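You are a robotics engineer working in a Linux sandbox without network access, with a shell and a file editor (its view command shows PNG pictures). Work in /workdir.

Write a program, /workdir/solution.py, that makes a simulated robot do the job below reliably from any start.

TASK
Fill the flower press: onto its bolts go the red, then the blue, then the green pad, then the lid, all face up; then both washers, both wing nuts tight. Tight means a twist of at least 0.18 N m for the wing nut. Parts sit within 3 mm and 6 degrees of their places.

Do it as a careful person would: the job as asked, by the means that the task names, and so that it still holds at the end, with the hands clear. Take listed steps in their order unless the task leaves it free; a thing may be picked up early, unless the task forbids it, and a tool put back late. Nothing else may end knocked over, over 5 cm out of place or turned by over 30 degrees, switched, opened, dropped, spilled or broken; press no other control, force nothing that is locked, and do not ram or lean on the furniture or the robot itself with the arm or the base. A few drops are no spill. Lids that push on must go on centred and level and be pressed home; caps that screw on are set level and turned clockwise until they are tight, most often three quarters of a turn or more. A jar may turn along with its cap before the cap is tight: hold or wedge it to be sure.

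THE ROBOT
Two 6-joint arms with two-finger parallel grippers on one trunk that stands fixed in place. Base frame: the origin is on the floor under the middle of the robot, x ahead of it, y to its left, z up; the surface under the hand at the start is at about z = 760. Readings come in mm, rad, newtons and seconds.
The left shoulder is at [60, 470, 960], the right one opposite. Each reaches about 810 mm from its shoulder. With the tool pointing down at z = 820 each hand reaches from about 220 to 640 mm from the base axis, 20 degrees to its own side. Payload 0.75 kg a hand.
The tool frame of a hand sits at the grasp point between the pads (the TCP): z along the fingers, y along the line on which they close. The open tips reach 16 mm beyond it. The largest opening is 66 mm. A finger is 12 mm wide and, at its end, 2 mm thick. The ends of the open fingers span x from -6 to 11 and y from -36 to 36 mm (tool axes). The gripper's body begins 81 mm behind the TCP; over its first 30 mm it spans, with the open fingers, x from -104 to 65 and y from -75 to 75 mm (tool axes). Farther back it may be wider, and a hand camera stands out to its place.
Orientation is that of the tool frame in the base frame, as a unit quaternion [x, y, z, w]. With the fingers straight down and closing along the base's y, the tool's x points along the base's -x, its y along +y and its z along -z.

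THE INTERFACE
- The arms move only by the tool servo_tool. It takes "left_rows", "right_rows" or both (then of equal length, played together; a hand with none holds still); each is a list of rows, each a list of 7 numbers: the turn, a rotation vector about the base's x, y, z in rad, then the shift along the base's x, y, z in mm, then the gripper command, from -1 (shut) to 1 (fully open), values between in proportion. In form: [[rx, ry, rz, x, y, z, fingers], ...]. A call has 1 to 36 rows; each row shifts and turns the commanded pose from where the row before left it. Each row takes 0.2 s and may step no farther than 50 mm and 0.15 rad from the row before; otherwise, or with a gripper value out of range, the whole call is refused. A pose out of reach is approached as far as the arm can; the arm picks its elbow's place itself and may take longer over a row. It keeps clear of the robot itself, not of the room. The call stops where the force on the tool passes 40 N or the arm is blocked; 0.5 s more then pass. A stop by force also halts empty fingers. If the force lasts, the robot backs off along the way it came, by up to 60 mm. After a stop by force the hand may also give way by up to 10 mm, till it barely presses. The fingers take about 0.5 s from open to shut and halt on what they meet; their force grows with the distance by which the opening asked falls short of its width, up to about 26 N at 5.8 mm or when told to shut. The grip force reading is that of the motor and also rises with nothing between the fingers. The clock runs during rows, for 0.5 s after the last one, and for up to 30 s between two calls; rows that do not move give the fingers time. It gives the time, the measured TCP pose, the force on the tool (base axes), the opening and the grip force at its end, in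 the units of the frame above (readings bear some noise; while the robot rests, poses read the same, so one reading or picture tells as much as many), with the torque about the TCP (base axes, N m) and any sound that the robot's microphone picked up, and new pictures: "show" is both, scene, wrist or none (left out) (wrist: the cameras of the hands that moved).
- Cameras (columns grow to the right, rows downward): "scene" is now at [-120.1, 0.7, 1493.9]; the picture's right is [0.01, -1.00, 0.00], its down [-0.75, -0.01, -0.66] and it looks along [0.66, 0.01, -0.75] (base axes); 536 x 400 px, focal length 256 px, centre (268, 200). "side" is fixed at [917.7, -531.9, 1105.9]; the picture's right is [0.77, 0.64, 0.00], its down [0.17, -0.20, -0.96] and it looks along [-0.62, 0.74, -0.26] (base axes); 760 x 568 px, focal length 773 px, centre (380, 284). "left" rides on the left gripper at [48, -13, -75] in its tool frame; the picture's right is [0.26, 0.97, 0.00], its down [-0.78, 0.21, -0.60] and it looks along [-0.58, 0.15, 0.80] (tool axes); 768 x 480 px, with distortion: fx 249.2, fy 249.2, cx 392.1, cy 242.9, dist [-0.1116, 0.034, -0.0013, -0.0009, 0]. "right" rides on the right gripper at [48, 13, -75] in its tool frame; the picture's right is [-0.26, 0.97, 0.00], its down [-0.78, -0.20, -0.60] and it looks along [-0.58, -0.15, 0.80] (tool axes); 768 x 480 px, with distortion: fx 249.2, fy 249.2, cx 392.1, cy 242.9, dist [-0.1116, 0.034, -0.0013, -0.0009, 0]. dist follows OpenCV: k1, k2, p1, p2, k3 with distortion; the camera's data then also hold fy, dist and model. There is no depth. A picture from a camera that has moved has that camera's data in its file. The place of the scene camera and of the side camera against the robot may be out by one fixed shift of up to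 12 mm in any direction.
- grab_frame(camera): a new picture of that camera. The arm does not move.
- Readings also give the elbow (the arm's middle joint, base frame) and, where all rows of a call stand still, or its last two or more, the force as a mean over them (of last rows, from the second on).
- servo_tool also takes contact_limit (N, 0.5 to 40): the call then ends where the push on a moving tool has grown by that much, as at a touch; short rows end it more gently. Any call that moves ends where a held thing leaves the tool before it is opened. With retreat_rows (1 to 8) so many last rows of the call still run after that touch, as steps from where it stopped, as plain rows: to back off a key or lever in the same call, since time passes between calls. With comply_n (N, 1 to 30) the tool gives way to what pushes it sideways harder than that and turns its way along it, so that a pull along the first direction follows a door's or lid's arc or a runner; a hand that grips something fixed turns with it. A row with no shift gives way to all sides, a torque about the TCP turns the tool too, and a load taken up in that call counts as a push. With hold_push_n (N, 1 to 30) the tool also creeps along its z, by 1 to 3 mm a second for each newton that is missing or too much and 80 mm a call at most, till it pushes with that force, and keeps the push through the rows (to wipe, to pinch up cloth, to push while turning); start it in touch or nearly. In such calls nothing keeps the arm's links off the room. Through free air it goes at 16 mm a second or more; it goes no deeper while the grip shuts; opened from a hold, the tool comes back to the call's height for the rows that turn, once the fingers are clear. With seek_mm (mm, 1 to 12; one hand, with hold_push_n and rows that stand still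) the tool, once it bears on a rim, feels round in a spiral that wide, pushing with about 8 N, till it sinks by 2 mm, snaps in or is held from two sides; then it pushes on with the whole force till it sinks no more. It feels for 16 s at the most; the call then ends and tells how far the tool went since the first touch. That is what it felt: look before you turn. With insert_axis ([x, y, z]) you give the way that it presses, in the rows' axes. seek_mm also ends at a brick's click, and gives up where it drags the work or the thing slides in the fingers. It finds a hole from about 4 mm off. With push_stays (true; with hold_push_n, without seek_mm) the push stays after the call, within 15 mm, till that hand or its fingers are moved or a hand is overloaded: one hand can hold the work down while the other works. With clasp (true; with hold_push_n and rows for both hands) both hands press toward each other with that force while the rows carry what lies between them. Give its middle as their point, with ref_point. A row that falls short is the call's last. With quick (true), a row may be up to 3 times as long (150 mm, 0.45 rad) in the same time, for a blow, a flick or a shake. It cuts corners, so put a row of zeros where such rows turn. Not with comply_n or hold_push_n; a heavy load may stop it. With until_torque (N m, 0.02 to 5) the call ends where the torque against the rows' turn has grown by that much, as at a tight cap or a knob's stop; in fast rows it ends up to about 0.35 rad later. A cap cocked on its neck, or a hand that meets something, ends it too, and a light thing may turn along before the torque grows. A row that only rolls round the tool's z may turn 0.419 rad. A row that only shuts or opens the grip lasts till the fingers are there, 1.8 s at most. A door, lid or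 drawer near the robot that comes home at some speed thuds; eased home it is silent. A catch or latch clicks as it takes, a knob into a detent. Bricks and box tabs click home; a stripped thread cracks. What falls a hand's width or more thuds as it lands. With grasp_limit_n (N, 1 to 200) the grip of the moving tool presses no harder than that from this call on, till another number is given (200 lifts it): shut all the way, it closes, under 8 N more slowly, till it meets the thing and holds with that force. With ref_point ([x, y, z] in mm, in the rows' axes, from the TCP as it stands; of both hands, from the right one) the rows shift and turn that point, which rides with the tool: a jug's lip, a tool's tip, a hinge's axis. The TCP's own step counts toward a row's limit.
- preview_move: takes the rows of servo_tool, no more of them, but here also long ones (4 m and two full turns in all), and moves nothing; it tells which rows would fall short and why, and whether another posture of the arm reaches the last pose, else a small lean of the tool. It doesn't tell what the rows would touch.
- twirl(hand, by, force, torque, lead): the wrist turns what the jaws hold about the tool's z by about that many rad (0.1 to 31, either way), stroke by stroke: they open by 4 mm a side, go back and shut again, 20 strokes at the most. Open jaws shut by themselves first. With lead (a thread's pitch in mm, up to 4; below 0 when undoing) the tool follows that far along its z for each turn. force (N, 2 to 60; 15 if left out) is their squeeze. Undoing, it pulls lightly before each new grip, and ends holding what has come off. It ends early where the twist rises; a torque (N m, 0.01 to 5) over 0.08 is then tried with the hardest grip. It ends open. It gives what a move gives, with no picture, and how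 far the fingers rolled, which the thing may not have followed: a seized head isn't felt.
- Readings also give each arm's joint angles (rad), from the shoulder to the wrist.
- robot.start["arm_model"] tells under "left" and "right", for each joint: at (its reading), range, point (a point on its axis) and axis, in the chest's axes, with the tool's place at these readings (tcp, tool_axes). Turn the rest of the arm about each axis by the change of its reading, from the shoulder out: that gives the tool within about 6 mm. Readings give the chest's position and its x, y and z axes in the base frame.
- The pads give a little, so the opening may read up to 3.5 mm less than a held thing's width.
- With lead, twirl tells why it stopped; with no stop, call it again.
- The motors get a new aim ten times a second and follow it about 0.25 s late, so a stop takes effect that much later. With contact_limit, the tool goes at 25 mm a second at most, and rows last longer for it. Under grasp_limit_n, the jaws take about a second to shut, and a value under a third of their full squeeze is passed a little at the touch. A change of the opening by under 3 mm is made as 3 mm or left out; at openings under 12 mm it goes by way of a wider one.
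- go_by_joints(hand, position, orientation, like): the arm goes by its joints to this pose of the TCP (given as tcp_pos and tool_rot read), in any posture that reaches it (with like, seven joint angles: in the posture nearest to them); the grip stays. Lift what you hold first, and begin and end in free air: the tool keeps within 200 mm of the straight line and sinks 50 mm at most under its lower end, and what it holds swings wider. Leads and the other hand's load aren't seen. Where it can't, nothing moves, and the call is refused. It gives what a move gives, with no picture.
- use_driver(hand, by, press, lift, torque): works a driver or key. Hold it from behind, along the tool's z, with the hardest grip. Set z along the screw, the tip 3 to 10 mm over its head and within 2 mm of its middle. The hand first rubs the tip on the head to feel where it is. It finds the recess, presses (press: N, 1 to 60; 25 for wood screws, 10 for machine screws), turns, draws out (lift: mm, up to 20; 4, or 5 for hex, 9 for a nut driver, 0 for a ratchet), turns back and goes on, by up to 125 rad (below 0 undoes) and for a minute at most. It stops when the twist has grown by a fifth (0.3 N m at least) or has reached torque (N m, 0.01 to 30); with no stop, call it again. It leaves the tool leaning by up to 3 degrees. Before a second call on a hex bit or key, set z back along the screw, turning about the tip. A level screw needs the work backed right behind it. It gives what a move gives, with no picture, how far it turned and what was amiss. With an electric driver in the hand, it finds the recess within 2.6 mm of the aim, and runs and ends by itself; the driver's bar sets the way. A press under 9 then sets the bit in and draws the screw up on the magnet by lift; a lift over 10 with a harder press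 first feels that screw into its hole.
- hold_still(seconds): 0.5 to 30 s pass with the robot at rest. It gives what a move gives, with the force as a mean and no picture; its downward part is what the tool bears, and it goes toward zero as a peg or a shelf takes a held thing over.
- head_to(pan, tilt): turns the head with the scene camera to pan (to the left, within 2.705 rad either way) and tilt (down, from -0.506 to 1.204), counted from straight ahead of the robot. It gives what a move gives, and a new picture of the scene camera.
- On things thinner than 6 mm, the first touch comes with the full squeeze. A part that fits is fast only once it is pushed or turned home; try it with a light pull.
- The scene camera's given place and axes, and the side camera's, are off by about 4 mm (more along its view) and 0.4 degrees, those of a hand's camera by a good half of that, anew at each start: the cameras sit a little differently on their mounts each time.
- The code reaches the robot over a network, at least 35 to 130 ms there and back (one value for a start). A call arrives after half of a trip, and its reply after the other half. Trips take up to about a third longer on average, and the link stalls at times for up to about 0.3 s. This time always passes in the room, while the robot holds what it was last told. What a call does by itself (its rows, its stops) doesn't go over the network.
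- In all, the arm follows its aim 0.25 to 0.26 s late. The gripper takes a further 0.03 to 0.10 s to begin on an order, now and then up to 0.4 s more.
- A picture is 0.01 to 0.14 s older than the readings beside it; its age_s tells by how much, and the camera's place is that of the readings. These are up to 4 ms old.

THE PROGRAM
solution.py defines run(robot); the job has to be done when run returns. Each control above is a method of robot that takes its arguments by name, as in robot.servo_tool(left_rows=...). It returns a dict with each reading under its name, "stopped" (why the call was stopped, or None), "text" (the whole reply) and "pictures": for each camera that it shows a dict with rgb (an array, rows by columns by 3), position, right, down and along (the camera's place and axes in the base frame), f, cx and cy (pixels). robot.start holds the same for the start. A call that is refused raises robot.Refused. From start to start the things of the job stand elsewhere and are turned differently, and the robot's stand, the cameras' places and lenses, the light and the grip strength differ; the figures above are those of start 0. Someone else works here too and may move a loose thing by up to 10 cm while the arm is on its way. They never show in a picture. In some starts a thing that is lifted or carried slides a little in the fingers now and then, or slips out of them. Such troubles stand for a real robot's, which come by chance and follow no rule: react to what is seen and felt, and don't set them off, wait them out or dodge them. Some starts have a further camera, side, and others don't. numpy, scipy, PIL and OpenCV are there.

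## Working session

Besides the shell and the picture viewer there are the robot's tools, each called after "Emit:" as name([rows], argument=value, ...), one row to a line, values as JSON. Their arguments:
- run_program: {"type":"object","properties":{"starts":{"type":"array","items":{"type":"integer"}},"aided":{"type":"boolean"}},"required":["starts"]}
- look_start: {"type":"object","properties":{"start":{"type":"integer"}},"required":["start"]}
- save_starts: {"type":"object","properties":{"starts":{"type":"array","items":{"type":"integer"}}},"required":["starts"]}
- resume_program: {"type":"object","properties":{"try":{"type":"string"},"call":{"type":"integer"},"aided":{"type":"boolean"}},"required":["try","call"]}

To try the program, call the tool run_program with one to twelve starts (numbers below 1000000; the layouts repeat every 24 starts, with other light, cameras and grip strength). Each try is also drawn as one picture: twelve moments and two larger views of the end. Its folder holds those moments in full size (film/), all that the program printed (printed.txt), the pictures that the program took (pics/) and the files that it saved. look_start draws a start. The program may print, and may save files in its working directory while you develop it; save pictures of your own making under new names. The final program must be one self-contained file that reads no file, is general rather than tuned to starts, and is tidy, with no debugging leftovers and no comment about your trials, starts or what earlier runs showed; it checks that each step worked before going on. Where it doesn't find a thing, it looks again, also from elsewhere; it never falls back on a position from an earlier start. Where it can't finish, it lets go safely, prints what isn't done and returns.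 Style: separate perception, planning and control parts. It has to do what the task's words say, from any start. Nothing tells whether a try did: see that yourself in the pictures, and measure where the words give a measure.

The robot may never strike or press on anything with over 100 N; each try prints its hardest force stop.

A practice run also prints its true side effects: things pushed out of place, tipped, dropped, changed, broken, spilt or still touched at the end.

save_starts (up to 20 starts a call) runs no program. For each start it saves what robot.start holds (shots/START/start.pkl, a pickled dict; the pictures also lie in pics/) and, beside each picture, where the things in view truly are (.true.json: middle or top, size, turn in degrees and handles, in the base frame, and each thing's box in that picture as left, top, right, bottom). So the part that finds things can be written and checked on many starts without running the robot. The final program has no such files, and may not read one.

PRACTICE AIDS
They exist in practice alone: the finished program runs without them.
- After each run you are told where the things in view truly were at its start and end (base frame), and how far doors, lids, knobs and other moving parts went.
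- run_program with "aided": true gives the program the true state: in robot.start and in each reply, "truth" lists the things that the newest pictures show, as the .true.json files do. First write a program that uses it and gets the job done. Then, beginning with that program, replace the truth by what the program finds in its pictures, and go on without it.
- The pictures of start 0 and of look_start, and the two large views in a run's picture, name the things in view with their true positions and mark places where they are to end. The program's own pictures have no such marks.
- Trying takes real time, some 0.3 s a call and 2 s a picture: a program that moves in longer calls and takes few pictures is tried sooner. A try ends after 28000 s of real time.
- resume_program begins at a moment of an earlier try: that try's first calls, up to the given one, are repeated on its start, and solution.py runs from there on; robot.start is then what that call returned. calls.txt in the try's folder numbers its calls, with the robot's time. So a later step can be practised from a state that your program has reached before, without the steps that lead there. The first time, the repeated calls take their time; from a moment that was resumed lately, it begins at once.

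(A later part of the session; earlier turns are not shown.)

```bash
cd /workdir; cat src/40_scene.py src/45_planning.py
```

```text
# ======================================================================================
# Perception 4: finding the parts and keeping track of them
# ======================================================================================

AREA_LOW, AREA_CELLS, AREA_CELL = np.array([190.0, -480.0]), (200, 320), 3.0
AREA = np.dstack([*np.meshgrid(*(low + AREA_CELL * np.arange(n) for low, n in zip(AREA_LOW, AREA_CELLS)), indexing="ij"),
                  np.full(AREA_CELLS, TABLE_Z)])
VIEW_PLAY = spread(0.6, 0.6, 0.004, 0.004)      # how well two views agree once the arms' errors are known

Match = namedtuple("Match", "support pose covariance")
NO_MATCH = Match(0.0, None, None)


def area_cells(points):
    index = ((points[:, :2] - AREA_LOW) / AREA_CELL).round().astype(int)
    return tuple(np.clip(index, 0, np.array(AREA_CELLS) - 1).T)


def gaps_to(points, obstacles):
    """About how far each point is from the nearest of the (shape, pose) pairs."""
    return np.min([shape.gap(apply(invert(T), points)) for shape, T in obstacles], 0)


def convincing(view, shape, sighting, blockers):
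    """Polished steel mirrors its surroundings, so its colour proves nothing."""
    return (sighting.support > shape.least_support and sighting.amount > 0.25 * shape.size
            and (shape.colour in (None, "steel") or view.colour_share(shape, sighting.pose, blockers) > 0.4))


class Scene:
    """The parts and the table. A part has no pose while it is lost, carried or built into the press."""

    def __init__(self, kinematics, cameras):
        self.estimator = Estimator(kinematics, cameras)
        self.press, self.lid = Part("press", Press()), Part("lid", Slab("wood"))
        self.pads = [Part(colour + " pad", Slab(colour)) for colour in ("red", "blue", "green")]
        self.washers = [Part("washer", Washer()) for _ in SIDES]
        self.nuts = [Part("wing nut", Nut()) for _ in SIDES]
        self.rack = None
        self.bare_votes, self.table = np.zeros(AREA_CELLS), np.ones(AREA_CELLS, bool)

    def forget(self):
        for part in self.known():
            part.lose(None)
        self.rack, self.bare_votes[:], self.table[:] = None, 0, True
        self.estimator.forget_arms()

    def known(self, but=None):
        parts = self.press, self.lid, *self.pads, *self.washers, *self.nuts
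        return [part for part in parts if part.pose is not None and part is not but]

    def things(self, but=None):
        return [(part.shape, part.pose) for part in self.known(but)]

    def obstacles(self, but=None):
        return self.things(but) + [(Stand(), np.eye(4))] + [(Rack(), self.rack)] * (self.rack is not None)

    def blockers(self, view, but=None):
        return self.things(but) + view.in_the_way

    # ---- The table

    def _area_plan(self, view, z, but=None):
        """Colours of the work area at the heights z, and which cells the view shows well and clear of known parts."""
        rgb, shown = view.plan(AREA_LOW, AREA_CELLS, AREA_CELL, z)
        shown &= flat_distance(AREA, view.eye) < 1.3 * (view.eye[2] - z)
        rays = (AREA + np.multiply.outer(z - TABLE_Z, UP))[shown] - view.eye
        shown[shown] = view.sees(view.eye + rays * (1 - 6 / rays[:, 2:]), self.blockers(view, but))
        return rgb / view.white, shown

    def note_table(self, view):
        rgb, shown = self._area_plan(view, TABLE_Z)
        bare = (rgb.min(2) > 0.55) & (rgb.min(2) > 0.8 * rgb.max(2))
        self.bare_votes += shown * np.where(bare, 1.0, -1.5)

    def distance_to_things(self, but=None):
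        return gaps_to(AREA.reshape(-1, 3) + UP * 5, self.obstacles(but)).reshape(AREA_CELLS)

    def _floor_heights(self):
        """For each cell of the area: the height of the table, or of the press or the rack on it."""
        heights, points = np.full(AREA_CELLS, TABLE_Z), AREA.reshape(-1, 3) + UP * 3
        for solid, T in ((Rack.solids[0], self.rack), (self.press.shape.stack, self.press.pose)):
            if T is not None:
                heights[gaps_to(points, [(solid, T)]).reshape(AREA_CELLS) < 0] = TABLE_Z + solid.depth[2]
        return heights

    def map_table(self, views):
        """Find the part of the table top that holds nothing but the things of the job."""
        for view in views:
            self.note_table(view)
        plain = ndimage.binary_opening((self.bare_votes > 0) | (self.distance_to_things() < 16), iterations=2)
        regions, _ = ndimage.label(plain)
        self.table = regions == regions[area_cells(self.press.middle[None])]

    def surface_under(self, point):
        """Height of the surface at a point, and whether a small part there might lean on something."""
        column = np.append(point[:2], 0) + np.outer(np.arange(TABLE_Z + 0.5, TABLE_Z + BOLT_TOP), UP)
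        gaps = gaps_to(column, [(shape, T) for shape, T in self.obstacles() if not shape.small])
        z = np.max(column[gaps < 0, 2] + 0.5, initial=TABLE_Z)
        return z, bool((gaps[column[:, 2] > z + 3] < np.minimum(column[column[:, 2] > z + 3, 2] - z - 1, 12)).any())

    # ---- Finding a part

    def _spots(self, views, part):
        """Places whose colour or contrast suits the part, the likeliest first."""
        shape, small = part.shape, part.shape.small
        z = self._floor_heights() + 7 if small else np.full(AREA_CELLS, TABLE_Z + shape.height + 6)
        total, count = np.zeros(AREA_CELLS), np.zeros(AREA_CELLS)
        for view in views:
            rgb, shown = self._area_plan(view, z, part)
            mass = likeness(shape.colour, rgb)
            if shape.colour == "steel":
                coarse = np.clip(rgb * 180, 0, 255).astype(np.uint8)
                around = cv2.medianBlur(coarse, 21).astype(float)
                mass *= ramp(np.abs(coarse - around).max(2) / (around.max(2) + 40), 0.04, 0.14)
            total += mass * shown
            count += shown
        mass, cells = total / (count + 0.1), shape.size / AREA_CELL
        if shape.colour == "wood":
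            mass = ndimage.grey_opening(mass, 5)
        merit = near = ndimage.gaussian_filter(mass, 0.17 * cells)
        peaks = (near == ndimage.maximum_filter(near, int(0.6 * cells))) & (near > 0.1)
        if small:
            ring = (circle(16)[:, :2] * 0.75 * cells).round().astype(int)
            merit = near / (0.12 + np.sort([np.roll(near, step, (0, 1)) for step in ring], 0)[-4:].mean(0))
        merit = merit * (0.2 + ndimage.binary_erosion(ndimage.binary_fill_holes(self.table), iterations=6))
        return np.column_stack([AREA[peaks][:, :2], z[peaks]])[np.argsort(-merit[peaks])]

    def _guesses(self, view, part, point, radius):
        """Poses, each with its covariance, in which the part might lie near the point."""
        shape = part.shape
        if part is self.press:
            floors, play = [TABLE_Z], 0
        elif self.rack is None:
            floors, play = [RACK_Z], 0
        elif isinstance(shape, Slab):
            floors, play = [TABLE_Z + 2, RACK_Z, RACK_Z + 12], spread(2, 6, 0.12, 0)
        else:
            z, leaning = self.surface_under(point)
            floors, play = [z], spread(0, 2, 0.15, 0) * leaning
        return [(T, shape.freedom(T) + play) for z in floors for T in match_poses(
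            view, shape, [shifted(T, np.append(point[:2], z)) for T in shape.rests()], radius, 3 + 3 * (part in self.nuts))]

    def _views_of(self, views, part, points):
        """The views that show most of these points, the nearest first."""
        showing = [view for view in views if view.sees(points, self.blockers(view, part)).mean() > 0.45
                   and np.linalg.norm(points.mean(0) - view.eye) < 380]
        return sorted(showing, key=lambda view: np.linalg.norm(points.mean(0) - view.eye) / view.sees(points).mean() ** 2)

    def _match(self, views, part, T, covariance):
        """Fit one pose to several views."""
        supports = []
        for view in views:
            blockers = self.blockers(view, part)
            sighting = best_sighting(view, part.shape, [T], covariance + VIEW_PLAY, blockers)
            if convincing(view, part.shape, sighting, blockers):
                rows, values = sighting.equations()
                S = rows @ (covariance + VIEW_PLAY) @ rows.T + np.eye(6)
                gain = np.linalg.solve(S, rows @ covariance).T
                T = nudged(T, gain @ (values + rows @ step_between(T, view.pose @ sighting.in_camera)))
                covariance = covariance - gain @ S @ gain.T
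                supports.append(sighting.support)
            elif not supports:
                break
            else:
                supports.append(min(sighting.support, 0.8 * part.shape.least_support))
        return Match(sum(supports) / (len(views) + 0.2), T, covariance)

    def _is_another(self, part, point):
        """Does a known part of the same colour lie at this point?"""
        return any(other.shape.colour == part.shape.colour and flat_distance(other.middle, point) < min(0.6 * part.shape.size, 35)
                   for other in self.known(part))

    def _best_match(self, views, part, point, radius, belief=()):
        """Look for the part near a point, also starting from the (pose, covariance) pairs in `belief`."""
        views = self._views_of(views, part, point + circle(12) * min(0.5 * part.shape.size, 50))[:4]
        matches = [self._match(views, part, *guess) for guess in belief if views]
        for first in range(len(views)):
            if all(match.support < part.shape.sure_support - 0.04 * first for match in matches):
                matches += [self._match(views[first:] + views[:first], part, *guess)
                            for guess in self._guesses(views[first], part, point, radius)]
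        return max((match for match in matches if not self._is_another(part, apply(match.pose, part.shape.middle))),
                   key=lambda match: match.support, default=NO_MATCH)

    def _accept(self, part, match, enough):
        if match.support > enough:
            self.estimator.put(part, match.pose, match.covariance + spread(0.8, 0, 0, 0.004))
        part.sure = match.support > enough
        return part.sure

    def identify(self, views, part, point):
        """Do these close views show the part near the point?"""
        shape, belief = part.shape, []
        if part.pose is not None:
            belief = [(part.pose, self.estimator.cov[part.slot, part.slot] + shape.freedom(part.pose))]
        part.lose(point)
        return self._accept(part, self._best_match(views, part, point, 10 + 0.4 * shape.size, belief),
                            (shape.least_support + shape.sure_support) / 2)

    def search(self, views, part):
        """Look for the part all over the views. Unless it is found beyond doubt, returns the likeliest spots."""
        spots = []
        for spot in [spot for spot in self._spots(views, part) if not self._is_another(part, spot)][:5]:
            match = self._best_match(views, part, spot, 0.45 * part.shape.size)
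            if self._accept(part, match, part.shape.sure_support):
                return []
            if match.support > part.shape.least_support + 0.04:
                spots.append((match.support, apply(match.pose, part.shape.middle)))
            else:
                spots.append((0, spot))
        return [spot for _, spot in sorted(spots, key=lambda entry: -entry[0])]

    # ---- Tracking in the newest view

    def _follow(self, view, part, shape, play):
        blockers = self.blockers(view, part)
        if view.expected_edges(shape, part.pose, blockers).weight.sum() < 0.25 * shape.size:
            return None
        doubt = self.estimator.doubt(part.pose[:3, 3], part) + spread(play, play / 2, play / 200, play / 100)
        guesses, sideways = [part.pose], np.sqrt(doubt[0, 0] + doubt[1, 1])
        vague = sideways > 2.5 and shape.colour
        if vague:
            turns = np.arange(-4, 5) * 5 / max(shape.size, 60)
            guesses += match_poses(view, shape, [nudged(part.pose, np.eye(6)[5] * a) for a in turns], 4 * sideways, 2)
        sighting = best_sighting(view, shape, guesses, doubt, blockers)
        if vague and sighting.support < shape.sure_support - 0.04:
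            return None
        return sighting if convincing(view, shape, sighting, blockers) else None

    def track(self, view, part):
        """Refine the part's pose; False if the view doesn't show it there."""
        sighting = self._follow(view, part, part.shape, 1.0)
        layered = part is self.press and part.shape.height > BASE_HEIGHT
        return bool(sighting) and self.estimator.absorb(part, sighting, 0.8 if layered else 0.08)

    def track_bolt(self, view, bolt):
        sighting = self._follow(view, self.press, bolt, 0.5)
        distance = np.linalg.norm(apply(self.press.pose, bolt.tip) - view.eye)     # from afar, its glints pass for edges
        return bool(sighting) and self.estimator.absorb(self.press, sighting, 0.15 + ramp(distance, 130, 180))

    def held_pose(self, view, shape, expected):
        """The pose of a held part in the tool's frame, or None, and whether it has slid from the expected one."""
        own = View(view.raw, view.camera, None, None)
        own.pose, own.clear = view.camera.mount, view.clear
        firm = best_sighting(own, shape, [expected], np.diag([0.8, 0.25, 0.6, 0.02, 0.03, 0.03]) ** 2)
        if firm.support < shape.least_support + 0.2:
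            pitch = 8 / shape.size
            starts = [nudged(expected, np.array([x, 0, z, 0, angle, 0]))
                      for x, z, angle in itertools.product((-4, 0, 4), (0, 3), (-2 * pitch, -pitch, 0, pitch, 2 * pitch))]
            loose = best_sighting(own, shape, starts, np.diag([3, 0.4, 2, 0.06, pitch, 0.06]) ** 2)
            if loose.support > max(firm.support + 0.12, 0.8 * shape.least_support):
                return loose.pose, True
        return (firm.pose if firm.support > 0.8 * shape.least_support else None), False

    # ---- The first look around, while the arms' errors are still unknown

    def _discover(self, view, part):
        shape, blockers = part.shape, self.blockers(view, part)
        for spot in self._spots([view], part)[:2]:
            for T, freedom in self._guesses(view, part, spot, 80):
                if view.colour_share(shape, T, blockers) < 0.4 or view.sees(apply(T, shape.face), blockers).mean() < 0.7:
                    continue
                sighting = best_sighting(view, shape, [T], self.estimator.doubt(T[:3, 3]) + freedom, blockers)
                if sighting.support > 0.58 and sighting.support_of("hole", "bolt") > 0.5:
                    found = level_pose(*sighting.pose[:2, 3], T[2, 3], yaw_of(sighting.pose))
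                    self.estimator.put(part, found, spread(50, 0.2, 0.002, 0.3))
                    if self.estimator.absorb(part, sighting):
                        return
                    part.pose = None

    def study(self, view):
        """Learn the arm's errors from the pads and the press in a view. Until the rack is placed, add new ones."""
        self.estimator.begin(view)
        marks = *self.pads, self.press
        known = [part for part in marks if part.pose is not None and np.linalg.norm(part.middle - view.eye) < 330]
        amounts = {part: view.expected_edges(part.shape, part.pose).weight.sum() for part in known}
        view.agreements = [self.track(view, part) for part in sorted(known, key=amounts.get, reverse=True) if amounts[part] > 90]
        for part in marks:
            if part.pose is None and self.rack is None:
                self._discover(view, part)
        return view

    def _pads_on(self, rack):
        return [pad for pad in self.pads if pad.pose is not None and flat_distance(apply(rack, Rack.places), pad.middle).min() < 8
                and abs(wrap(yaw_of(pad.pose) - yaw_of(rack), np.pi)) < 3 * DEG]

    def _place_rack(self, views):
        """Under as many pads as can be; where that leaves a choice, its edges decide."""
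        options = [level_pose(*apply(pad.pose, -place)[:2], TABLE_Z, yaw_of(pad.pose))
                   for pad in self.pads if pad.pose is not None for place in Rack.places]
        most = max(len(self._pads_on(T)) for T in options)
        self.rack = max((T for T in options if len(self._pads_on(T)) == most), key=lambda T: sum(
            sighting.support * sighting.amount
            for sighting in (Sighting(view, Rack(), T, T, spread(2, 0.5, 0.004, 0.01), self.blockers(view)) for view in views)))

    def restudy(self, views):
        """Go over the views afresh, now that the arms' errors are about known, with the press and the pads on the rack
        as marks of known height. Returns whether the views of each arm mostly agree."""
        for view in views:
            self.estimator.begin(view)
        self._place_rack(views[::3])
        self.estimator.doubt_arms()
        for side in SIDES:
            self.estimator.absorb_fingers(side, np.mean([view.raw for view in views if view.side == side], 0))
        marks = *self._pads_on(self.rack), self.press
        for part in self.known():
            if part in marks:
                z = TABLE_Z if part is self.press else RACK_Z
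                self.estimator.put(part, level_pose(*part.pose[:2, 3], z, yaw_of(part.pose)), spread(20, 0.15, 0.002, 0.1))
                part.sure = True
            else:
                part.lose(part.middle)
        for view in views:
            self.study(view)
        self.estimator.anchor(self.press)
        for view in views:
            self.estimator.begin(view)
        self._place_rack(views[::3])
        return all(np.mean([False] + [agrees for view in views if view.side == side for agrees in view.agreements]) > 0.55
                   for side in SIDES)


# ======================================================================================
# Planning 1: ways to grip
# ======================================================================================

# The tool's pose, the opening beforehand, the range of openings that mean a good hold, what speaks against it,
# and how much farther down to aim so that the fingertips bear on the table.
Grip = namedtuple("Grip", "tool opening widths cost bear", defaults=[0.0])
Goal = namedtuple("Goal", "pose cost")
SLAB_OPENING = 61


def hand_axes(azimuth, lean=0.0, roll=0.0):
    """Fingers down, then leaning toward the azimuth; the camera is on the far side from it, low if lean > 0."""
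    return turn(UP * azimuth) @ turn(-Y_AXIS * lean) @ np.diag([-1.0, 1.0, -1.0]) @ turn(UP * roll)


def pinch(point, axes, floor):
    """The tool pose that has the point midway between the fingers and their lowest corner at the height `floor`."""
    depth = (point[2] - floor - FINGER_CUTS[0, 1] * abs(axes[2, 0])) / -axes[2, 2]
    return pose(point + axes @ (UP * depth - FINGERTIP), axes)


def held_widths(width):
    return width - 4.0, width + 1.8


def slab_grips(part):
    """Across the width. With a slight lean the camera sees both holes."""
    return [Grip(part.pose @ pinch(part.shape.middle / 2 + X_AXIS * along, hand_axes(azimuth, lean * DEG), 1.5),
                 SLAB_OPENING, held_widths(SLAB_WIDTH), ((lean - 15) / 25) ** 2 + (along / 25) ** 2)
            for azimuth in (0, np.pi) for lean in range(-30, 41, 5) for along in (0, -10, 10, -20, 20, -35, 35)]


def upright_grips(part):
    """A flat washer by its rim, or a standing nut by its hub."""
    is_nut = isinstance(part.shape, Nut)
    return [Grip(part.pose @ pinch(UP * 5.5, hand_axes(azimuth * DEG, lean * DEG), 2.0 if is_nut and not lean else 1.0),
                 round(part.shape.width + 15), held_widths(part.shape.width), (lean / 30) ** 2)
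            for azimuth in range(0, 360, 180 if is_nut else 15) for lean in (0, 10, 20, 28, 35, 42, -10, -20, -28, -35)]


def hub_grips(part):
    """Straight down, so that the wrist can turn the nut."""
    return [grip for grip in upright_grips(part) if not grip.cost]


def lying_grips(part, azimuths, point, opening, widths, bear):
    low = apply(part.pose, part.shape.hull)[:, 2].min()
    return [Grip(pinch(apply(part.pose, point), hand_axes(yaw_of(part.pose) + azimuth * DEG, lean * DEG), low + 1.2),
                 opening, widths, (lean / 45) ** 2 + (wrap(azimuth, 90) / 20) ** 2, bear)
            for azimuth in azimuths for lean in (*range(-35, 46, 5), 48, 51)]


def span_grips(part):
    """A lying part where it is widest, so that leaning the hand over sets it upright."""
    return lying_grips(part, (-90, 90), part.shape.waist, round(part.shape.size + 14), held_widths(part.shape.size), 2.5)


def axis_grips(part):
    """A lying part along its axis, only to bring it nearer; the fingers turn it into line."""
    length = part.shape.hull[:, 2].max()
    azimuths = [half + askew for half in (0, 180) for askew in (0, -12, 12, -24, 24)]
    return lying_grips(part, azimuths, UP * length / 2, round(length + 24), (part.shape.height - 4, length + 8), 0.0)


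def press_grips(part, bolt=None):
    """By the sides of the base, clear of the bolts and of a hand that works on the given one."""
    grips, skin = [], gripper(FULL_OPENING).skin
    for along, azimuth, lean in itertools.product(range(-70, 71, 10), (0, np.pi), (-36, -30, -20, 20, 30, 38, 45)):
        tool = pinch(np.array([along, 0, 8.0]), hand_axes(azimuth, lean * DEG), 2.5)
        points = apply(tool, skin)
        body = points[skin[:, 2] < -60]
        gap = min(part.shape.gap(body).min(), Sweep().gap(points - bolt.foot).min() if bolt else np.inf)
        if gap > 5:
            grips.append(Grip(part.pose @ tool, SLAB_OPENING, (SLAB_WIDTH - 4, SLAB_WIDTH + 3),
                              ramp(gap, 15, 5) + (along / 120) ** 2))
    return grips


def hub_tool(hub, azimuth):
    """The pose of a hand that is to turn a nut whose underside is at the point `hub`."""
    return pinch(hub + UP * 5, hand_axes(azimuth), hub[2] + 2.5)
```

```bash
cd /workdir; cat src/46_planner.py
```

```text
# ======================================================================================
# Planning 2: which arm, which grip, where to, and by which way
# ======================================================================================

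OUTWARD = {"left": 1, "right": -1}
HOPELESS = 25.0                                     # no plan may cost more
OVERHEAD = TABLE_Z + 90                             # above all things of the job
STROKE_END = {"left": -45 * DEG, "right": -135 * DEG}       # of the last joint; keeps the hand's back outward
WRIST_TURN = 160 * DEG
EASY_REACH = 550.0                                  # from the shoulder, for a hand that points straight down


class Move(namedtuple("Move", "arm part grips_for choice goal cost")):
    """An arm is to take a part to the pose `goal`."""

    @property
    def grip(self):
        """The chosen grip, for the part as it is now believed to lie."""
        return self.grips_for(self.part)[self.choice]


def least_gap(points, obstacles, margin=0.0):
    return np.min(gaps_to(points, obstacles) - margin)


def turned_goals(T, count, cost=0.0):
    return [Goal(T @ level_pose(0, 0, 0, 2 * np.pi * i / count), cost) for i in range(count)]


class Planner:
    def __init__(self, scene, arms):
        self.scene, self.arms = scene, arms

    def other(self, arm):
        return next(other for other in self.arms.values() if other is not arm)

    def other_hand(self, arm):
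        return gripper(round(self.other(arm).opening)), self.other(arm).tool

    # ---- What a pose costs

    @staticmethod
    def strain(arm, tool):
        """Grows toward the limits of the arm's reach and of its wrist, and as the hand's body nears the table."""
        slack, height = arm.kin.slack(tool), apply(tool, Gripper.BODY_CORNERS)[:, 2].min() - TABLE_Z
        q = arm.kin.solve(tool, 0.13) if slack > 9 and height > 4 else None
        if q is None or arm.kin.solve(shifted(tool, UP * 55)) is None:
            return np.inf
        return (1.5 * ramp(slack, 45, 10) ** 2 + 1.5 * ramp(height, 26, 4) ** 2 + ramp(q[4], 0.75, 0.25)
                + ramp(abs(q[3]), 0.9, 2.0) + 0.5 * ramp(np.abs(arm.kin.limits - q[:, None]).min(), 0.3, 0.0) + 0.05 * abs(q[5]))

    def crowding(self, arm, tool, opening, but=None):
        """Grows as the hand nears a thing; the fingertips may graze what is right under them."""
        skin = gripper(opening).skin
        points, back = apply(tool, skin), FINGERTIP[2] - skin[:, 2]
        obstacles = self.scene.obstacles(but) + [self.other_hand(arm)] * self.other(arm).holds_press
        gap = least_gap(points + np.outer(back < 60, 4 * UP), obstacles, 0.03 * back)
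        return np.inf if gap < 0.5 or points[:, 2].min() < TABLE_Z - 2 else 2.5 * ramp(gap, 5, 0.5) ** 2

    # ---- Choosing a move

    def best_goal(self, arm, part, hold, opening, goals, bound=HOPELESS):
        """The goal that is cheapest for a part held at the pose `hold` in the tool's frame, with its whole cost."""
        best, to_tool = None, invert(hold)
        options = [Goal(goal.pose, goal.cost + self.strain(arm, goal.pose @ to_tool)) for goal in goals if goal.cost < bound]
        for T, cost in sorted(options, key=lambda goal: goal.cost)[:12]:
            if cost < bound:
                cost += self.crowding(arm, T @ to_tool, opening, part)
            if cost < bound:
                best, bound = Goal(T, cost), cost - 0.03
        return best

    def choose(self, arms, part, grips_for, goals, bound=HOPELESS):
        """The cheapest way for one of the arms to take the part to one of the goals, or None."""
        best, cheapest, grips = None, min((goal.cost for goal in goals), default=HOPELESS), grips_for(part)
        picks = [(grip.cost + self.strain(arm, grip.tool), arm, i) for arm in arms for i, grip in enumerate(grips)]
        for cost, arm, i in sorted(picks, key=lambda pick: pick[0]):
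            if cost + cheapest < bound:
                tool, opening = grips[i][:2]
                cost += self.crowding(arm, tool, opening, part)
                goal = self.best_goal(arm, part, invert(tool) @ part.pose, opening, goals, bound - cost)
                if goal:
                    best, bound = Move(arm, part, grips_for, i, goal.pose, cost + goal.cost), cost + goal.cost - 0.03
        return best

    # ---- Places to put things

    def _working_y(self, arm):
        """How far toward its own side the arm needs the press in order to turn a nut."""
        shoulder = arm.kin.shoulder
        aside = np.sqrt(max(EASY_REACH ** 2 - (self.scene.press.middle[0] - shoulder[0]) ** 2, 200 ** 2))
        return shoulder[1] - OUTWARD[arm.side] * (aside + BOLT_X)

    def waiting_room(self, points, worker):
        """How far the worker's nut would be, at these points, from where the press slides and the other hand holds it."""
        press, sign = self.scene.press, OUTWARD[worker.side]
        x, y = press.middle[:2]
        ends = {arm.side: OUTWARD[arm.side] * max(OUTWARD[arm.side] * np.array([y, self._working_y(arm)]))
                for arm in self.arms.values()}
        half_x, half_y = np.abs(press.pose[:2, :2]) @ [SLAB_LENGTH / 2, SLAB_WIDTH / 2]
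        from_lane = np.maximum.reduce([np.abs(points[..., 0] - x) - half_x, points[..., 1] - ends["left"] - half_y,
                                       ends["right"] - half_y - points[..., 1]])
        return np.minimum(from_lane, flat_distance(points, (x, self._working_y(worker) - sign * BOLT_X, 0)) - 150)

    def free_spots(self, part, carrier, user):
        """A few roomy points of the table or the rack, each with a cost, where `carrier` can leave a small part for `user`.
        They keep near the rack, because white things farther back look like bare table."""
        scene, inland = self.scene, ndimage.distance_transform_edt(self.scene.table) * AREA_CELL
        safe = (inland > 30) & ((AREA[..., 0] < scene.rack[0, 3] + 205) | (flat_distance(AREA, part.middle) < 15))
        bays = apply(scene.rack, Rack.bays)
        points, inland = np.vstack([AREA[safe], bays]), np.append(inland[safe], np.full(len(bays), 60))
        room = np.append(scene.distance_to_things(part)[safe], gaps_to(bays + UP * 10, scene.things(part)))
        cost = (3 * ramp(room, 55, 25) ** 2 + 3 * ramp(inland, 75, 30) ** 2 + flat_distance(points, part.middle) / 500
                + np.maximum(flat_distance(points, user.kin.shoulder) - EASY_REACH + 10, 0) / 20
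                + (np.maximum(flat_distance(points, carrier.kin.shoulder) - EASY_REACH - 50, 0) / 40) ** 2)
        if part in scene.nuts:
            cost += (8 if carrier is user else 1) * ramp(self.waiting_room(points, user), 52, 32)
        cost[room < 25] = np.inf
        spots = []
        while len(spots) < 5 and cost.min() < HOPELESS:
            spots.append((points[cost.argmin()], cost.min()))
            cost += 6 * ramp(flat_distance(points, spots[-1][0]), 75, 15) ** 2
        return spots

    def _rising_cost(self, arm, part, T):
        """What it will cost to take a part that lies at T with the hand leaning toward its top, so as to stand it up."""
        grips = [grip for grip in span_grips(Part(part.name, part.shape, T)) if grip.tool[:3, 2] @ T[:3, 2] < -0.45]
        costs = [(self.strain(arm, grip.tool), grip) for grip in grips[::2]]
        return min([6] + [cost + self.crowding(arm, grip.tool, grip.opening, part) for cost, grip in costs if cost < 6])

    def table_goals(self, part, carrier, user, attitudes):
        """The attitudes, which are goals about the origin, turned every way on free spots."""
        goals = [Goal(level_pose(*point, yaw * DEG) @ T, cost + extra + 3 * (carrier is not user))
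                 for point, cost in self.free_spots(part, carrier, user) for T, extra in attitudes for yaw in range(0, 360, 30)]
        return [Goal(T, cost + (T[2, 2] < 0.5 and self._rising_cost(user, part, T))) for T, cost in goals]

    def relay(self, part, user):
        """The cheapest move that gets a small part upright or at least nearer to `user`, or None."""
        shape = part.shape
        if tilt_of(part.pose) < 35 * DEG:
            ways = [(upright_grips, [Goal(np.eye(4), 0)])]
        else:
            as_it_lies = Goal(shifted(part.pose, -np.append(part.middle[:2], apply(part.pose, shape.hull)[:, 2].min())), 7)
            sense = np.sign(part.pose[2, 1])
            tipped = [Goal(shape.resting(0, sense * tip * DEG), cost) for tip, cost in ((0, 0), (10, 0.2), (19, 0.9), (27, 2.5))]
            if tilt_of(part.pose) > 105 * DEG:
                tipped.append(Goal(shape.resting(0, sense * np.pi / 2), 4))
            ways = [(span_grips, tipped + [as_it_lies]), (axis_grips, [as_it_lies])]
        best = None
        for (grips_for, attitudes), arm in itertools.product(ways, (user, self.other(user))):
            goals = self.table_goals(part, arm, user, attitudes)
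            best = self.choose([arm], part, grips_for, goals, best.cost if best else HOPELESS) or best
        return best

    def relay_slab(self, slab):
        """The cheapest move to another place on the rack, or None."""
        places = [self.scene.rack @ pose(place) for place in Rack.places]
        goals = [goal for T in places
                 if least_gap(apply(T, slab.shape.skin), self.scene.things(slab)) > 3 and flat_distance(T[:3, 3], slab.middle) > 30
                 for goal in turned_goals(T, 2, flat_distance(T[:3, 3], self.scene.press.middle) / 300)]
        return self.choose(self.arms.values(), slab, slab_grips, goals)

    def can_slide(self, goal):
        """Is the press's straight way to the goal free, and on the table?"""
        press = self.scene.press
        step, obstacles = step_between(press.pose, goal), self.scene.obstacles(press)
        edge = shell(Prism.board(SLAB_LENGTH, SLAB_WIDTH, 3, 7))
        enough = min(12.0, least_gap(apply(press.pose, edge), obstacles) - 0.5)
        swept = np.vstack([apply(nudged(press.pose, step * share), edge) for share in (0.2, 0.5, 1.0)])
        return least_gap(swept, obstacles) > enough and self.scene.table[area_cells(swept)].mean() > 0.98

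    def slide(self, goals):
        """The cheapest move that slides the press to one of the goals, or None."""
        return self.choose(self.arms.values(), self.scene.press, press_grips, [goal for goal in goals if self.can_slide(goal.pose)])

    def make_room(self, plan):
        """The shortest slide of the press after which `plan` finds a move, or None."""
        press, now = self.scene.press, self.scene.press.pose
        for x, y in sorted(itertools.product((0, -25, 40), range(-200, 201, 40)), key=np.linalg.norm)[1:]:
            move = self.slide([Goal(shifted(now, (x, y, 0)), 0)])
            if move:
                press.pose = shifted(now, 0.85 * np.array([x, y, 0]))
                helps, press.pose = plan(), now
                if helps:
                    return move
        return None

    def press_goals(self, worker, bolt, home):
        """Poses of the press, near its home, in which `worker` can turn a nut on the bolt."""
        now, goals = self.scene.press.pose, []
        askew = wrap(yaw_of(self.scene.rack) - yaw_of(home), np.pi)
        for x, y, share in itertools.product(range(-48, 13, 12), range(-220, 221, 10), (0, 0.5, 1)):
            T = nudged(home, np.array([x, y, 0, 0, 0, share * askew]))
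            tool = self.stroke_start(worker, apply(T, bolt.tip))
            cost = (flat_distance(T[:3, 3], now[:3, 3]) + flat_distance(T[:3, 3], home[:3, 3])) / 200 + abs(share * askew)
            if worker.kin.slack(tool) > 22:
                goals.append(Goal(T, cost + 2 * self.strain(worker, tool)))
        free = (goal for goal in sorted(goals, key=lambda goal: goal.cost) if goal.cost < HOPELESS and self.can_slide(goal.pose))
        return list(itertools.islice(free, 60))

    # ---- Strokes that turn a nut

    @staticmethod
    def azimuth_at(arm, point, wrist):
        """Which way a hand faces that points straight down at a point with its last joint at `wrist`."""
        return azimuth_of(point - arm.kin.shoulder - arm.kin.stand) + wrist + arm.kin.sense * arm.kin.offsets[5]

    def stroke_start(self, arm, hub):
        return hub_tool(hub, self.azimuth_at(arm, hub, STROKE_END[arm.side] + np.pi))

    def stroke(self, arm, tool, hub, angle):
        """The joint path that turns a pose by the angle about the upright through `hub`."""
        turns = np.linspace(0, angle, int(abs(angle) / 0.14) + 2)[1:]
        return [self.joints(arm, pose(hub, turn(UP * part)) @ shifted(tool, -hub)) for part in turns]

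    # ---- Paths

    @staticmethod
    def joints(arm, tool):
        """Joint angles for the pose or, if it is a little out of reach, for a nearer one."""
        inward = unit((arm.kin.shoulder - tool[:3, 3]) * [1, 1, 0])
        for distance in (0, 2, 5, 10, 20, 35, -10, -30):
            q = arm.kin.solve(shifted(tool, inward * distance), 0.03)
            if q is not None:
                return q
        raise Setback("a pose is out of the %s arm's reach" % arm.side)

    def line(self, arm, start, end):
        step = step_between(start, end)
        count = int(max(np.linalg.norm(step[:3]) / 8, np.linalg.norm(step[3:]) / 0.05)) + 1
        return [self.joints(arm, nudged(start, step * (i + 1) / count)) for i in range(count)]

    def route(self, arm, tool, floor=0.0):
        """Joint paths up, across and down to a pose, as low as the things on the way allow but not under `floor`."""
        skin = gripper(round(max(arm.opening, arm.fingers))).skin[::3]
        if arm.load:
            skin = np.vstack([skin, apply(arm.load.hold, arm.load.part.shape.skin)])
        obstacles = self.scene.obstacles() + [self.other_hand(arm)]

        def raised(T, height):
            return shifted(T, UP * max(0.0, height - apply(T, skin)[:, 2].min()))

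        best, widest = None, -np.inf
        for height in np.unique(np.maximum(TABLE_Z + np.array([35, 60, 84, 104, 135, 190]), floor)):
            start, end = raised(arm.tool, height), raised(tool, height)
            try:
                first, last = self.joints(arm, start), self.joints(arm, end)
                count = int(np.abs((last - first) * [600, 500, 400, 220, 220, 130]).max() / 18) + 2
                across = [self.joints(arm, raised(arm.kin.tool(q), height)) for q in np.linspace(first, last, count)]
                legs = self.line(arm, arm.tool, start), across, self.line(arm, end, tool)
            except Setback:
                continue
            gap = least_gap(np.vstack([apply(arm.kin.tool(q), skin) for q in across]), obstacles)
            if gap > widest + 1:
                best, widest = legs, gap
            if gap > 12:
                break
        if widest < 2:
            raise Setback("the %s hand has no free way" % arm.side)
        return best

    # ---- Where to look from

    @staticmethod
    def viewpoint(arm, camera, point, distance, axes, slant=0.14):
        """A pose with about these axes that shows the point from a distance; it leans as far as reach demands."""
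        outward, skin = unit((point - arm.kin.shoulder) * [1, 1, 0]), gripper(FULL_OPENING).skin
        for lean in np.arange(0, 61, 3) * DEG:
            R = turn(np.cross(outward, UP) * lean) @ axes
            T = pose(point - R @ (camera.mount[:3, 3] + unit([-slant, 0, 1]) * distance), R)
            T = shifted(T, UP * max(0.0, OVERHEAD + 8 - apply(T, skin)[:, 2].min()))
            if arm.kin.solve(T, 0.12) is not None and arm.kin.slack(T) > 22:
                return T
        return None

    def close_viewpoints(self, arm, camera, part, point):
        """Poses all around that show the place, the clearest first."""
        points, clear = point + circle(10) * min(0.5 * part.shape.size, 70), camera.clear_pixels(FULL_OPENING)
        blockers, options = self.scene.things(part) + [self.other_hand(arm)], []
        for wrist in np.array([0, 70, -70, 135, -135]) * DEG:
            axes = hand_axes(self.azimuth_at(arm, point, wrist))
            T = self.viewpoint(arm, camera, point, 185 if part.shape.small else 215, axes, 0.3)
            if T is not None and self.crowding(arm, T, FULL_OPENING) < 0.1:
                options.append((round(camera.sees(T @ camera.mount, points, clear, blockers).mean() * 3), T))
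        return [T for _, T in sorted(options, key=lambda option: -option[0])]

    def peeks(self, arm, camera, tool, points):
        """Two poses beside this one from which the camera sees the points past the load, from different sides."""
        clear, options = camera.clear_pixels(arm.opening), []
        for radius, direction in itertools.product((20, 35, 50), circle(12)):
            T = shifted(tool, radius * direction)
            if arm.kin.solve(T) is not None and least_gap(apply(T, gripper(FULL_OPENING).skin), [self.other_hand(arm)]) > 8:
                place = T @ camera.mount
                shown = camera.sees(place, points, clear, [(arm.load.part.shape, T @ arm.load.hold)]).mean()
                options.append((4 * shown - radius / 150, (place[:3, 3] - points.mean(0))[:2], T))
        if not options:
            raise Setback("there is no room to look at the bolts")
        _, sight, first = max(options, key=lambda option: option[0])
        sideways = unit(sight)[::-1] * [1, -1]
        return [max(options, key=lambda option: option[0] + abs(option[1] @ sideways) / 60)[2], first]
```

```bash
cd /workdir; cat src/50_control.py src/60_looking.py
```

```text
# ======================================================================================
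# Control 1: the arms
# ======================================================================================

MAX_ROWS = 36
WRIST_STIFFNESS = 10.0      # N m per rad

# What a hand carries: the part, its pose in the tool's frame, the grip, and the pose that it was taken from.
Load = namedtuple("Load", "part hold grip origin")


class JointLag:
    """Learns how far each soft joint stays off its command: sag under gravity, and friction."""

    def __init__(self):
        # Per joint: constant part, part per gravity lever, half width of the friction band.
        self.terms = np.array([[0, 0, 3], [-7, 6.7, 6], [5, 0, 5], [0, 6, 3], [1, 5, 3.5], [0, 0, 3]]) * 1e-3
        spread = np.array([[2, 0, 1], [6, 2, 1.5], [6, 2, 2], [2, 3, 1], [2, 3, 1], [2, 0, 1]]) * 1e-3
        self.cov = np.array([np.diag(s ** 2) for s in spread])

    @staticmethod
    def _features(lever, direction):
        loaded = 1 + np.array([0, 0.5, 0, 0, 0, 0]) * np.abs(lever)
        return np.stack([np.ones(6), lever, -direction * loaded], 1)

    def predict(self, lever, direction):
        return (self._features(lever, direction) * self.terms).sum(1)

    def learn(self, lever, direction, lag, travel):
        self.cov[:, 0, 0] += (0.0004 + min(0.01 * travel, 0.003)) ** 2
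        for j, f in enumerate(self._features(lever, direction)):
            if direction[j]:
                gain = self.cov[j] @ f / (f @ self.cov[j] @ f + 0.002 ** 2)
                self.terms[j] += gain * np.clip(lag[j] - f @ self.terms[j], -0.015, 0.015)
                self.cov[j] -= np.outer(gain, f @ self.cov[j])
        self.terms[:, 2] = np.maximum(self.terms[:, 2], 0.001)


class Arm:
    """Moves one arm along joint paths, making up for sag and friction."""

    JUMP = np.array([1.0, 2.2, 2.2, 1.5, 1.5, 1.5]) * 1e-3      # scatter of a joint once it is moved at all

    def __init__(self, robot, side, on_reply):
        self.robot, self.side, self.on_reply = robot, side, on_reply
        self.kin = Kinematics(robot.start, side)
        self.lag = JointLag()
        self.fingers = FULL_OPENING
        self.read(robot.start)
        self.aim, self.adrift = self.q.copy(), True
        self.load, self.holds_press = None, False

    def read(self, reply):
        """Merge the coarse joint readings with the finer reading of the tool."""
        q = np.array(reply[self.side + "_joint angles"])[JOINTS]
        read = pose(reply[self.side + "_tcp_pos"], Rotation.from_quat(reply[self.side + "_tool_rot"]).as_matrix())
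        weight = 1 / np.array([0.17, 0.17, 0.17, 0.0008, 0.0008, 0.0008])
        J = self.kin.jacobian(q, self.kin.tool(q)[:3, 3]) * weight[:, None]
        error = step_between(self.kin.read_tool(q), read) * weight
        self.q = q + np.linalg.solve(J.T @ J + np.eye(6) / 0.0006 ** 2, J.T @ error)
        self.opening = reply[self.side + "_opening"]
        self.force = np.array(reply[self.side + "_force"])
        self.torque = np.array(reply[self.side + "_wrist_torque"])

    @property
    def tool(self):
        return self.kin.tool(self.q)

    @property
    def wrist(self):
        """The last joint's angle, anticlockwise for a hand that points down."""
        return self.kin.sense * self.q[5]

    @property
    def twist(self):
        """The clockwise torque of the last joint in N m, from how far it trails its command."""
        return WRIST_STIFFNESS * self.kin.sense * (self.q[5] - self.aim[5])

    def _lever(self, q):
        return -self.kin.jacobian(q, apply(self.kin.tool(q), (0, 0, -110)))[2] / 100

    def command_for(self, q, direction=np.zeros(6)):
        return q - self.lag.predict(self._lever(q), direction)

    def reset_aim(self):
        """Rows are steps from the robot's own commanded pose. When that is in doubt, give the arm an absolute aim."""
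        aim = self.command_for(self.q)
        T = self.kin.read_tool(aim)
        with contextlib.suppress(self.robot.Refused):
            self.on_reply(self.robot.go_by_joints(
                hand=self.side, position=T[:3, 3].tolist(), like=np.insert(aim, 2, 0).tolist(),
                orientation=Rotation.from_matrix(T[:3, :3]).as_quat().tolist()))
            self.aim, self.adrift = aim, False

    def send(self, aims, fingers=None):
        """Command one row per aim, or several for a long step."""
        rows, last = [], self.kin.read_tool(self.aim)
        for aim, opening in zip(aims, np.broadcast_to(self.fingers if fingers is None else fingers, len(aims))):
            T = self.kin.read_tool(aim)
            step, last, self.fingers = step_between(last, T), T, opening
            pieces = int(max(np.linalg.norm(step[:3]) / 48, np.linalg.norm(step[3:]) / 0.148)) + 1
            rows += [np.roll(step / pieces, 3).tolist() + [float(np.clip(2 * opening / FULL_OPENING - 1, -1, 1))]] * pieces
        for first in range(0, len(rows), MAX_ROWS):
            reply = self.robot.servo_tool(**{self.side + "_rows": rows[first:first + MAX_ROWS]})
            self.on_reply(reply)
            if reply["stopped"]:
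                self.aim, self.adrift = self.command_for(self.q), True
                raise Setback(reply["stopped"])
        self.aim = aims[-1]

    def follow(self, path, learn=True, rest=True):
        """Go through one joint vector per row, then centre the command in the friction band."""
        direction, mark, aims = np.zeros(6), self.q.copy(), []
        for q in path:
            moved = np.abs(q - mark) > 0.0004
            direction, mark = np.where(moved, np.sign(q - mark), direction), np.where(moved, q, mark)
            aims.append(self.command_for(q, direction))
        travel = np.abs(path[-1] - self.q).max()
        self.send(aims + ([aims[-1], aims[-1], self.command_for(path[-1])] if rest else []))
        self.adrift |= np.abs(self.q - path[-1]).max() > 0.035 and learn
        if learn and not self.adrift:
            self.lag.learn(self._lever(self.q), direction, self.q - aims[-1], travel)

    def _eased(self, qs, speed):
        tools = [self.kin.tool(q) for q in qs]
        steps = np.array([step_between(a, b) for a, b in zip(tools, tools[1:])])
        lengths = np.maximum.reduce([np.linalg.norm(steps[:, :3], axis=1), 260 * np.linalg.norm(steps[:, 3:], axis=1),
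                                     np.abs(np.diff(qs, axis=0) * [500, 400, 300, 230, 230, 230]).max(1)])
        along = np.concatenate([[0], np.cumsum(lengths + 1e-6)])
        share = [1.0]
        while max(share) * along[-1] > 0.2 * speed:
            n = len(share) + 1
            share = np.minimum(np.minimum(np.arange(1, n + 1), np.arange(n, 0, -1)), 4) ** 1.5
            share = share / share.sum()
        return list(np.stack([np.interp(np.cumsum(share) * along[-1], along, qs[:, j]) for j in range(6)], 1))

    def glide(self, *legs, speed=150.0, learn=True):
        """Ease through each list of joint waypoints in turn, at up to `speed` mm a second."""
        path = [self.q]
        for leg in legs:
            path += self._eased(np.array([path[-1], *leg]), speed)
        self.follow(path[1:], learn)

    def correction(self, target, point, tolerance):
        """Joints that bring `point` of the tool nearest to its target, leaving alone those that gain too little."""
        at = self.tool @ pose(point)
        error = step_between(at, target @ pose(point)) / tolerance
        J = self.kin.jacobian(self.q, at[:3, 3]) / np.asarray(tolerance)[:, None]
        scatter = (J ** 2).sum(0) * self.JUMP ** 2
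        best, least = np.zeros(6), error @ error
        for used in itertools.product((0.0, 1.0), repeat=6):
            A = J * used
            change = np.linalg.solve(A.T @ A + np.eye(6) / 0.3 ** 2, A.T @ error)
            cost = np.sum((A @ change - error) ** 2) + scatter @ used
            if cost < least:
                best, least = change, cost
        return self.q + best

    def miss(self, target, point):
        return step_between(self.tool @ pose(point), target @ pose(point))

    def settle(self, target, point, slide, lift, spin=0.015, tries=6):
        """Correct until `point` of the tool is that near to where the target pose puts it. Returns how far off it stays."""
        tolerance = np.array([slide, slide, lift, 0.015, 0.015, spin])
        for _ in range(tries):
            q = self.correction(target, point, tolerance)
            if (np.abs(self.miss(target, point)) < tolerance).all() or np.array_equal(q, self.q):
                break
            self.glide([q], speed=40)
        return np.linalg.norm(self.miss(target, point)[:3])

    def shoulder_arc(self, point):
        """How a point of the tool shifts, and the joints that do it, as the shoulder alone raises it by 1 mm."""
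        shift = self.kin.jacobian(self.q, apply(self.tool, point))[:3, 1]
        return shift / shift[2], np.eye(6)[1] / shift[2]

    def bear_down(self, distance):
        """Aim lower with the shoulder alone, so that the other joints stay put in their friction."""
        self.glide([self.q - self.shoulder_arc(FINGERTIP)[1] * distance], speed=12, learn=False)

    def open_to(self, opening):
        if abs(opening - self.fingers) > 1:
            self.send([self.aim] * 4, np.linspace(self.opening, opening, 4)[[0, 1, 3, 3]])

    def shut_on(self, widths):
        """Shut gently, then hard. Returns whether the opening has come to rest in the range `widths`."""
        self.send([self.aim] * 6, np.append(np.linspace(self.opening, widths[0], 5)[1:], [0, 0]))
        return self.holds(widths)

    def holds(self, widths):
        return widths[0] < self.opening < widths[1]


# ======================================================================================
# Control 2: moving about and looking
# ======================================================================================

PARK = {side: pose((250, 430 * sign, 1000), hand_axes(-10 * DEG * sign)) for side, sign in OUTWARD.items()}
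SWEEP = {"left": [(330, 190), (330, 0), (470, 30), (470, 220), (620, 230), (620, 40)],
         "right": [(330, -30), (330, -230), (470, -260), (470, -80), (600, -120), (600, -280)]}


class Lookout:
    """Moves the hands through free air and finds things with their cameras."""

    def __init__(self, robot):
        self.robot = robot
        self.arms = {side: Arm(robot, side, self._read) for side in SIDES}
        self.cameras = {side: HandCamera(robot.start, side) for side in SIDES}
        self.scene = Scene({side: arm.kin for side, arm in self.arms.items()}, self.cameras)
        self.planner = Planner(self.scene, self.arms)

    def _read(self, reply):
        for arm in self.arms.values():
            arm.read(reply)

    def pause(self):
        self._read(self.robot.hold_still(seconds=0.5))

    def _take_route(self, arm, tool, floor):
        if arm.adrift:
            arm.reset_aim()
        arm.glide(*self.planner.route(arm, tool, floor), speed=120 if arm.load else 180)

    def park(self, arm):
        if flat_distance(arm.tool[:3, 3], PARK[arm.side][:3, 3]) > 60:
            self._take_route(arm, PARK[arm.side], OVERHEAD)

    def travel(self, arm, tool, floor=0.0):
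        if not self.planner.other(arm).holds_press:
            self.park(self.planner.other(arm))
        self._take_route(arm, tool, floor)

    def go_straight(self, arm, tool, speed=60, learn=True):
        arm.glide(self.planner.line(arm, arm.tool, tool), speed=speed, learn=learn)

    def look(self, arm):
        self.pause()
        raw = self.robot.grab_frame(camera=arm.side)["pictures"][arm.side]["rgb"]
        in_the_way = [self.planner.other_hand(arm)]
        if arm.load:
            in_the_way.append((arm.load.part.shape, arm.tool @ arm.load.hold))
        view = View(raw, self.cameras[arm.side], arm.q, arm.opening, in_the_way)
        self.scene.estimator.begin(view)
        return view

    def views_from(self, arm, tools):
        for tool in tools:
            if tool is not None:
                self.travel(arm, tool, OVERHEAD)
                arm.open_to(FULL_OPENING)
                yield self.look(arm)

    # ---- The whole table

    def sweep(self, arm, variant):
        """Views of the arm's half of the table; each variant looks from other places."""
        shift = 35 * circle(5)[variant % 5] * bool(variant)
        axes = hand_axes(-25 * DEG * OUTWARD[arm.side] * (variant % 4))
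        return self.views_from(arm, (self.planner.viewpoint(arm, self.cameras[arm.side], shift + (*point, TABLE_Z), 240, axes)
                                     for point in SWEEP[arm.side]))

    def _twisted_views(self, arm):
        """Views of a pad and of the press with the wrist turned and bent every way, which tell its errors apart."""
        scene, sign = self.scene, OUTWARD[arm.side]
        pad = min(scene.known(scene.press), key=lambda part: flat_distance(part.middle, (scene.press.middle + arm.kin.shoulder) / 2))
        for part, azimuth, lean, roll in ((pad, -120, 0, 0), (pad, -120, 25, -90), (pad, 50, 25, 30), (pad, 50, 0, 0),
                                          (scene.press, -20, 30, 0)):
            axes = hand_axes(azimuth * sign * DEG, lean * DEG, roll * sign * DEG)
            yield from self.views_from(arm, [self.planner.viewpoint(arm, self.cameras[arm.side], part.middle, 195, axes)])

    def survey(self, variant):
        """Learn the errors of both arms and find the parts."""
        scene, views = self.scene, []
        scene.forget()
        for side in SIDES:
            scene.estimator.absorb_fingers(side, self.robot.start["pictures"][side]["rgb"])
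        left, right = self.arms.values()
        for arm in (left, right):
            views += map(scene.study, self.sweep(arm, variant))
        if scene.press.pose is None or len(scene.known()) < 2:
            raise Setback("the press or the pads are not in sight")
        for arm in (right, left):
            views += map(scene.study, self._twisted_views(arm))
        if not scene.restudy(views):
            raise Setback("the views don't agree")
        scene.map_table(views)
        for part in (*scene.pads, scene.lid, *scene.washers, *scene.nuts):
            if not part.sure:
                self._examine_spots(views, part, 2)
        scene.map_table([])

    # ---- One part

    def inspect(self, part, point):
        """Three close views of a place."""
        for arm in sorted(self.arms.values(), key=lambda arm: flat_distance(point, arm.kin.shoulder)
                          + 0.3 * flat_distance(point, arm.tool[:3, 3])):
            tools = self.planner.close_viewpoints(arm, self.cameras[arm.side], part, point)[:3]
            if tools and not arm.holds_press:
                return list(self.views_from(arm, sorted(tools, key=lambda T: arm.kin.solve(T)[5] * np.sign(-arm.q[5]))))
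        return []

    def _examine_spots(self, views, part, count):
        """Search the views; unless that is conclusive, look closely at the likeliest spots."""
        for spot in self.scene.search(views, part)[:count]:
            if self.scene.identify(self.inspect(part, spot), part, spot):
                break
        return part.sure

    def locate(self, part):
        """Make sure of the part's place: where it was, then near there, then all over the table."""
        if part.sure:
            return
        point = part.trail if part.pose is None else part.middle
        if point is not None:
            views = self.inspect(part, point)
            if self.scene.identify(views, part, point) or self._examine_spots(views, part, 1):
                return
        for variant in (1, 2):
            views = [view for arm in self.arms.values() if not arm.holds_press for view in self.sweep(arm, variant)]
            if self._examine_spots(views, part, 3):
                return
        raise Setback("the %s is not in sight" % part.name)
```

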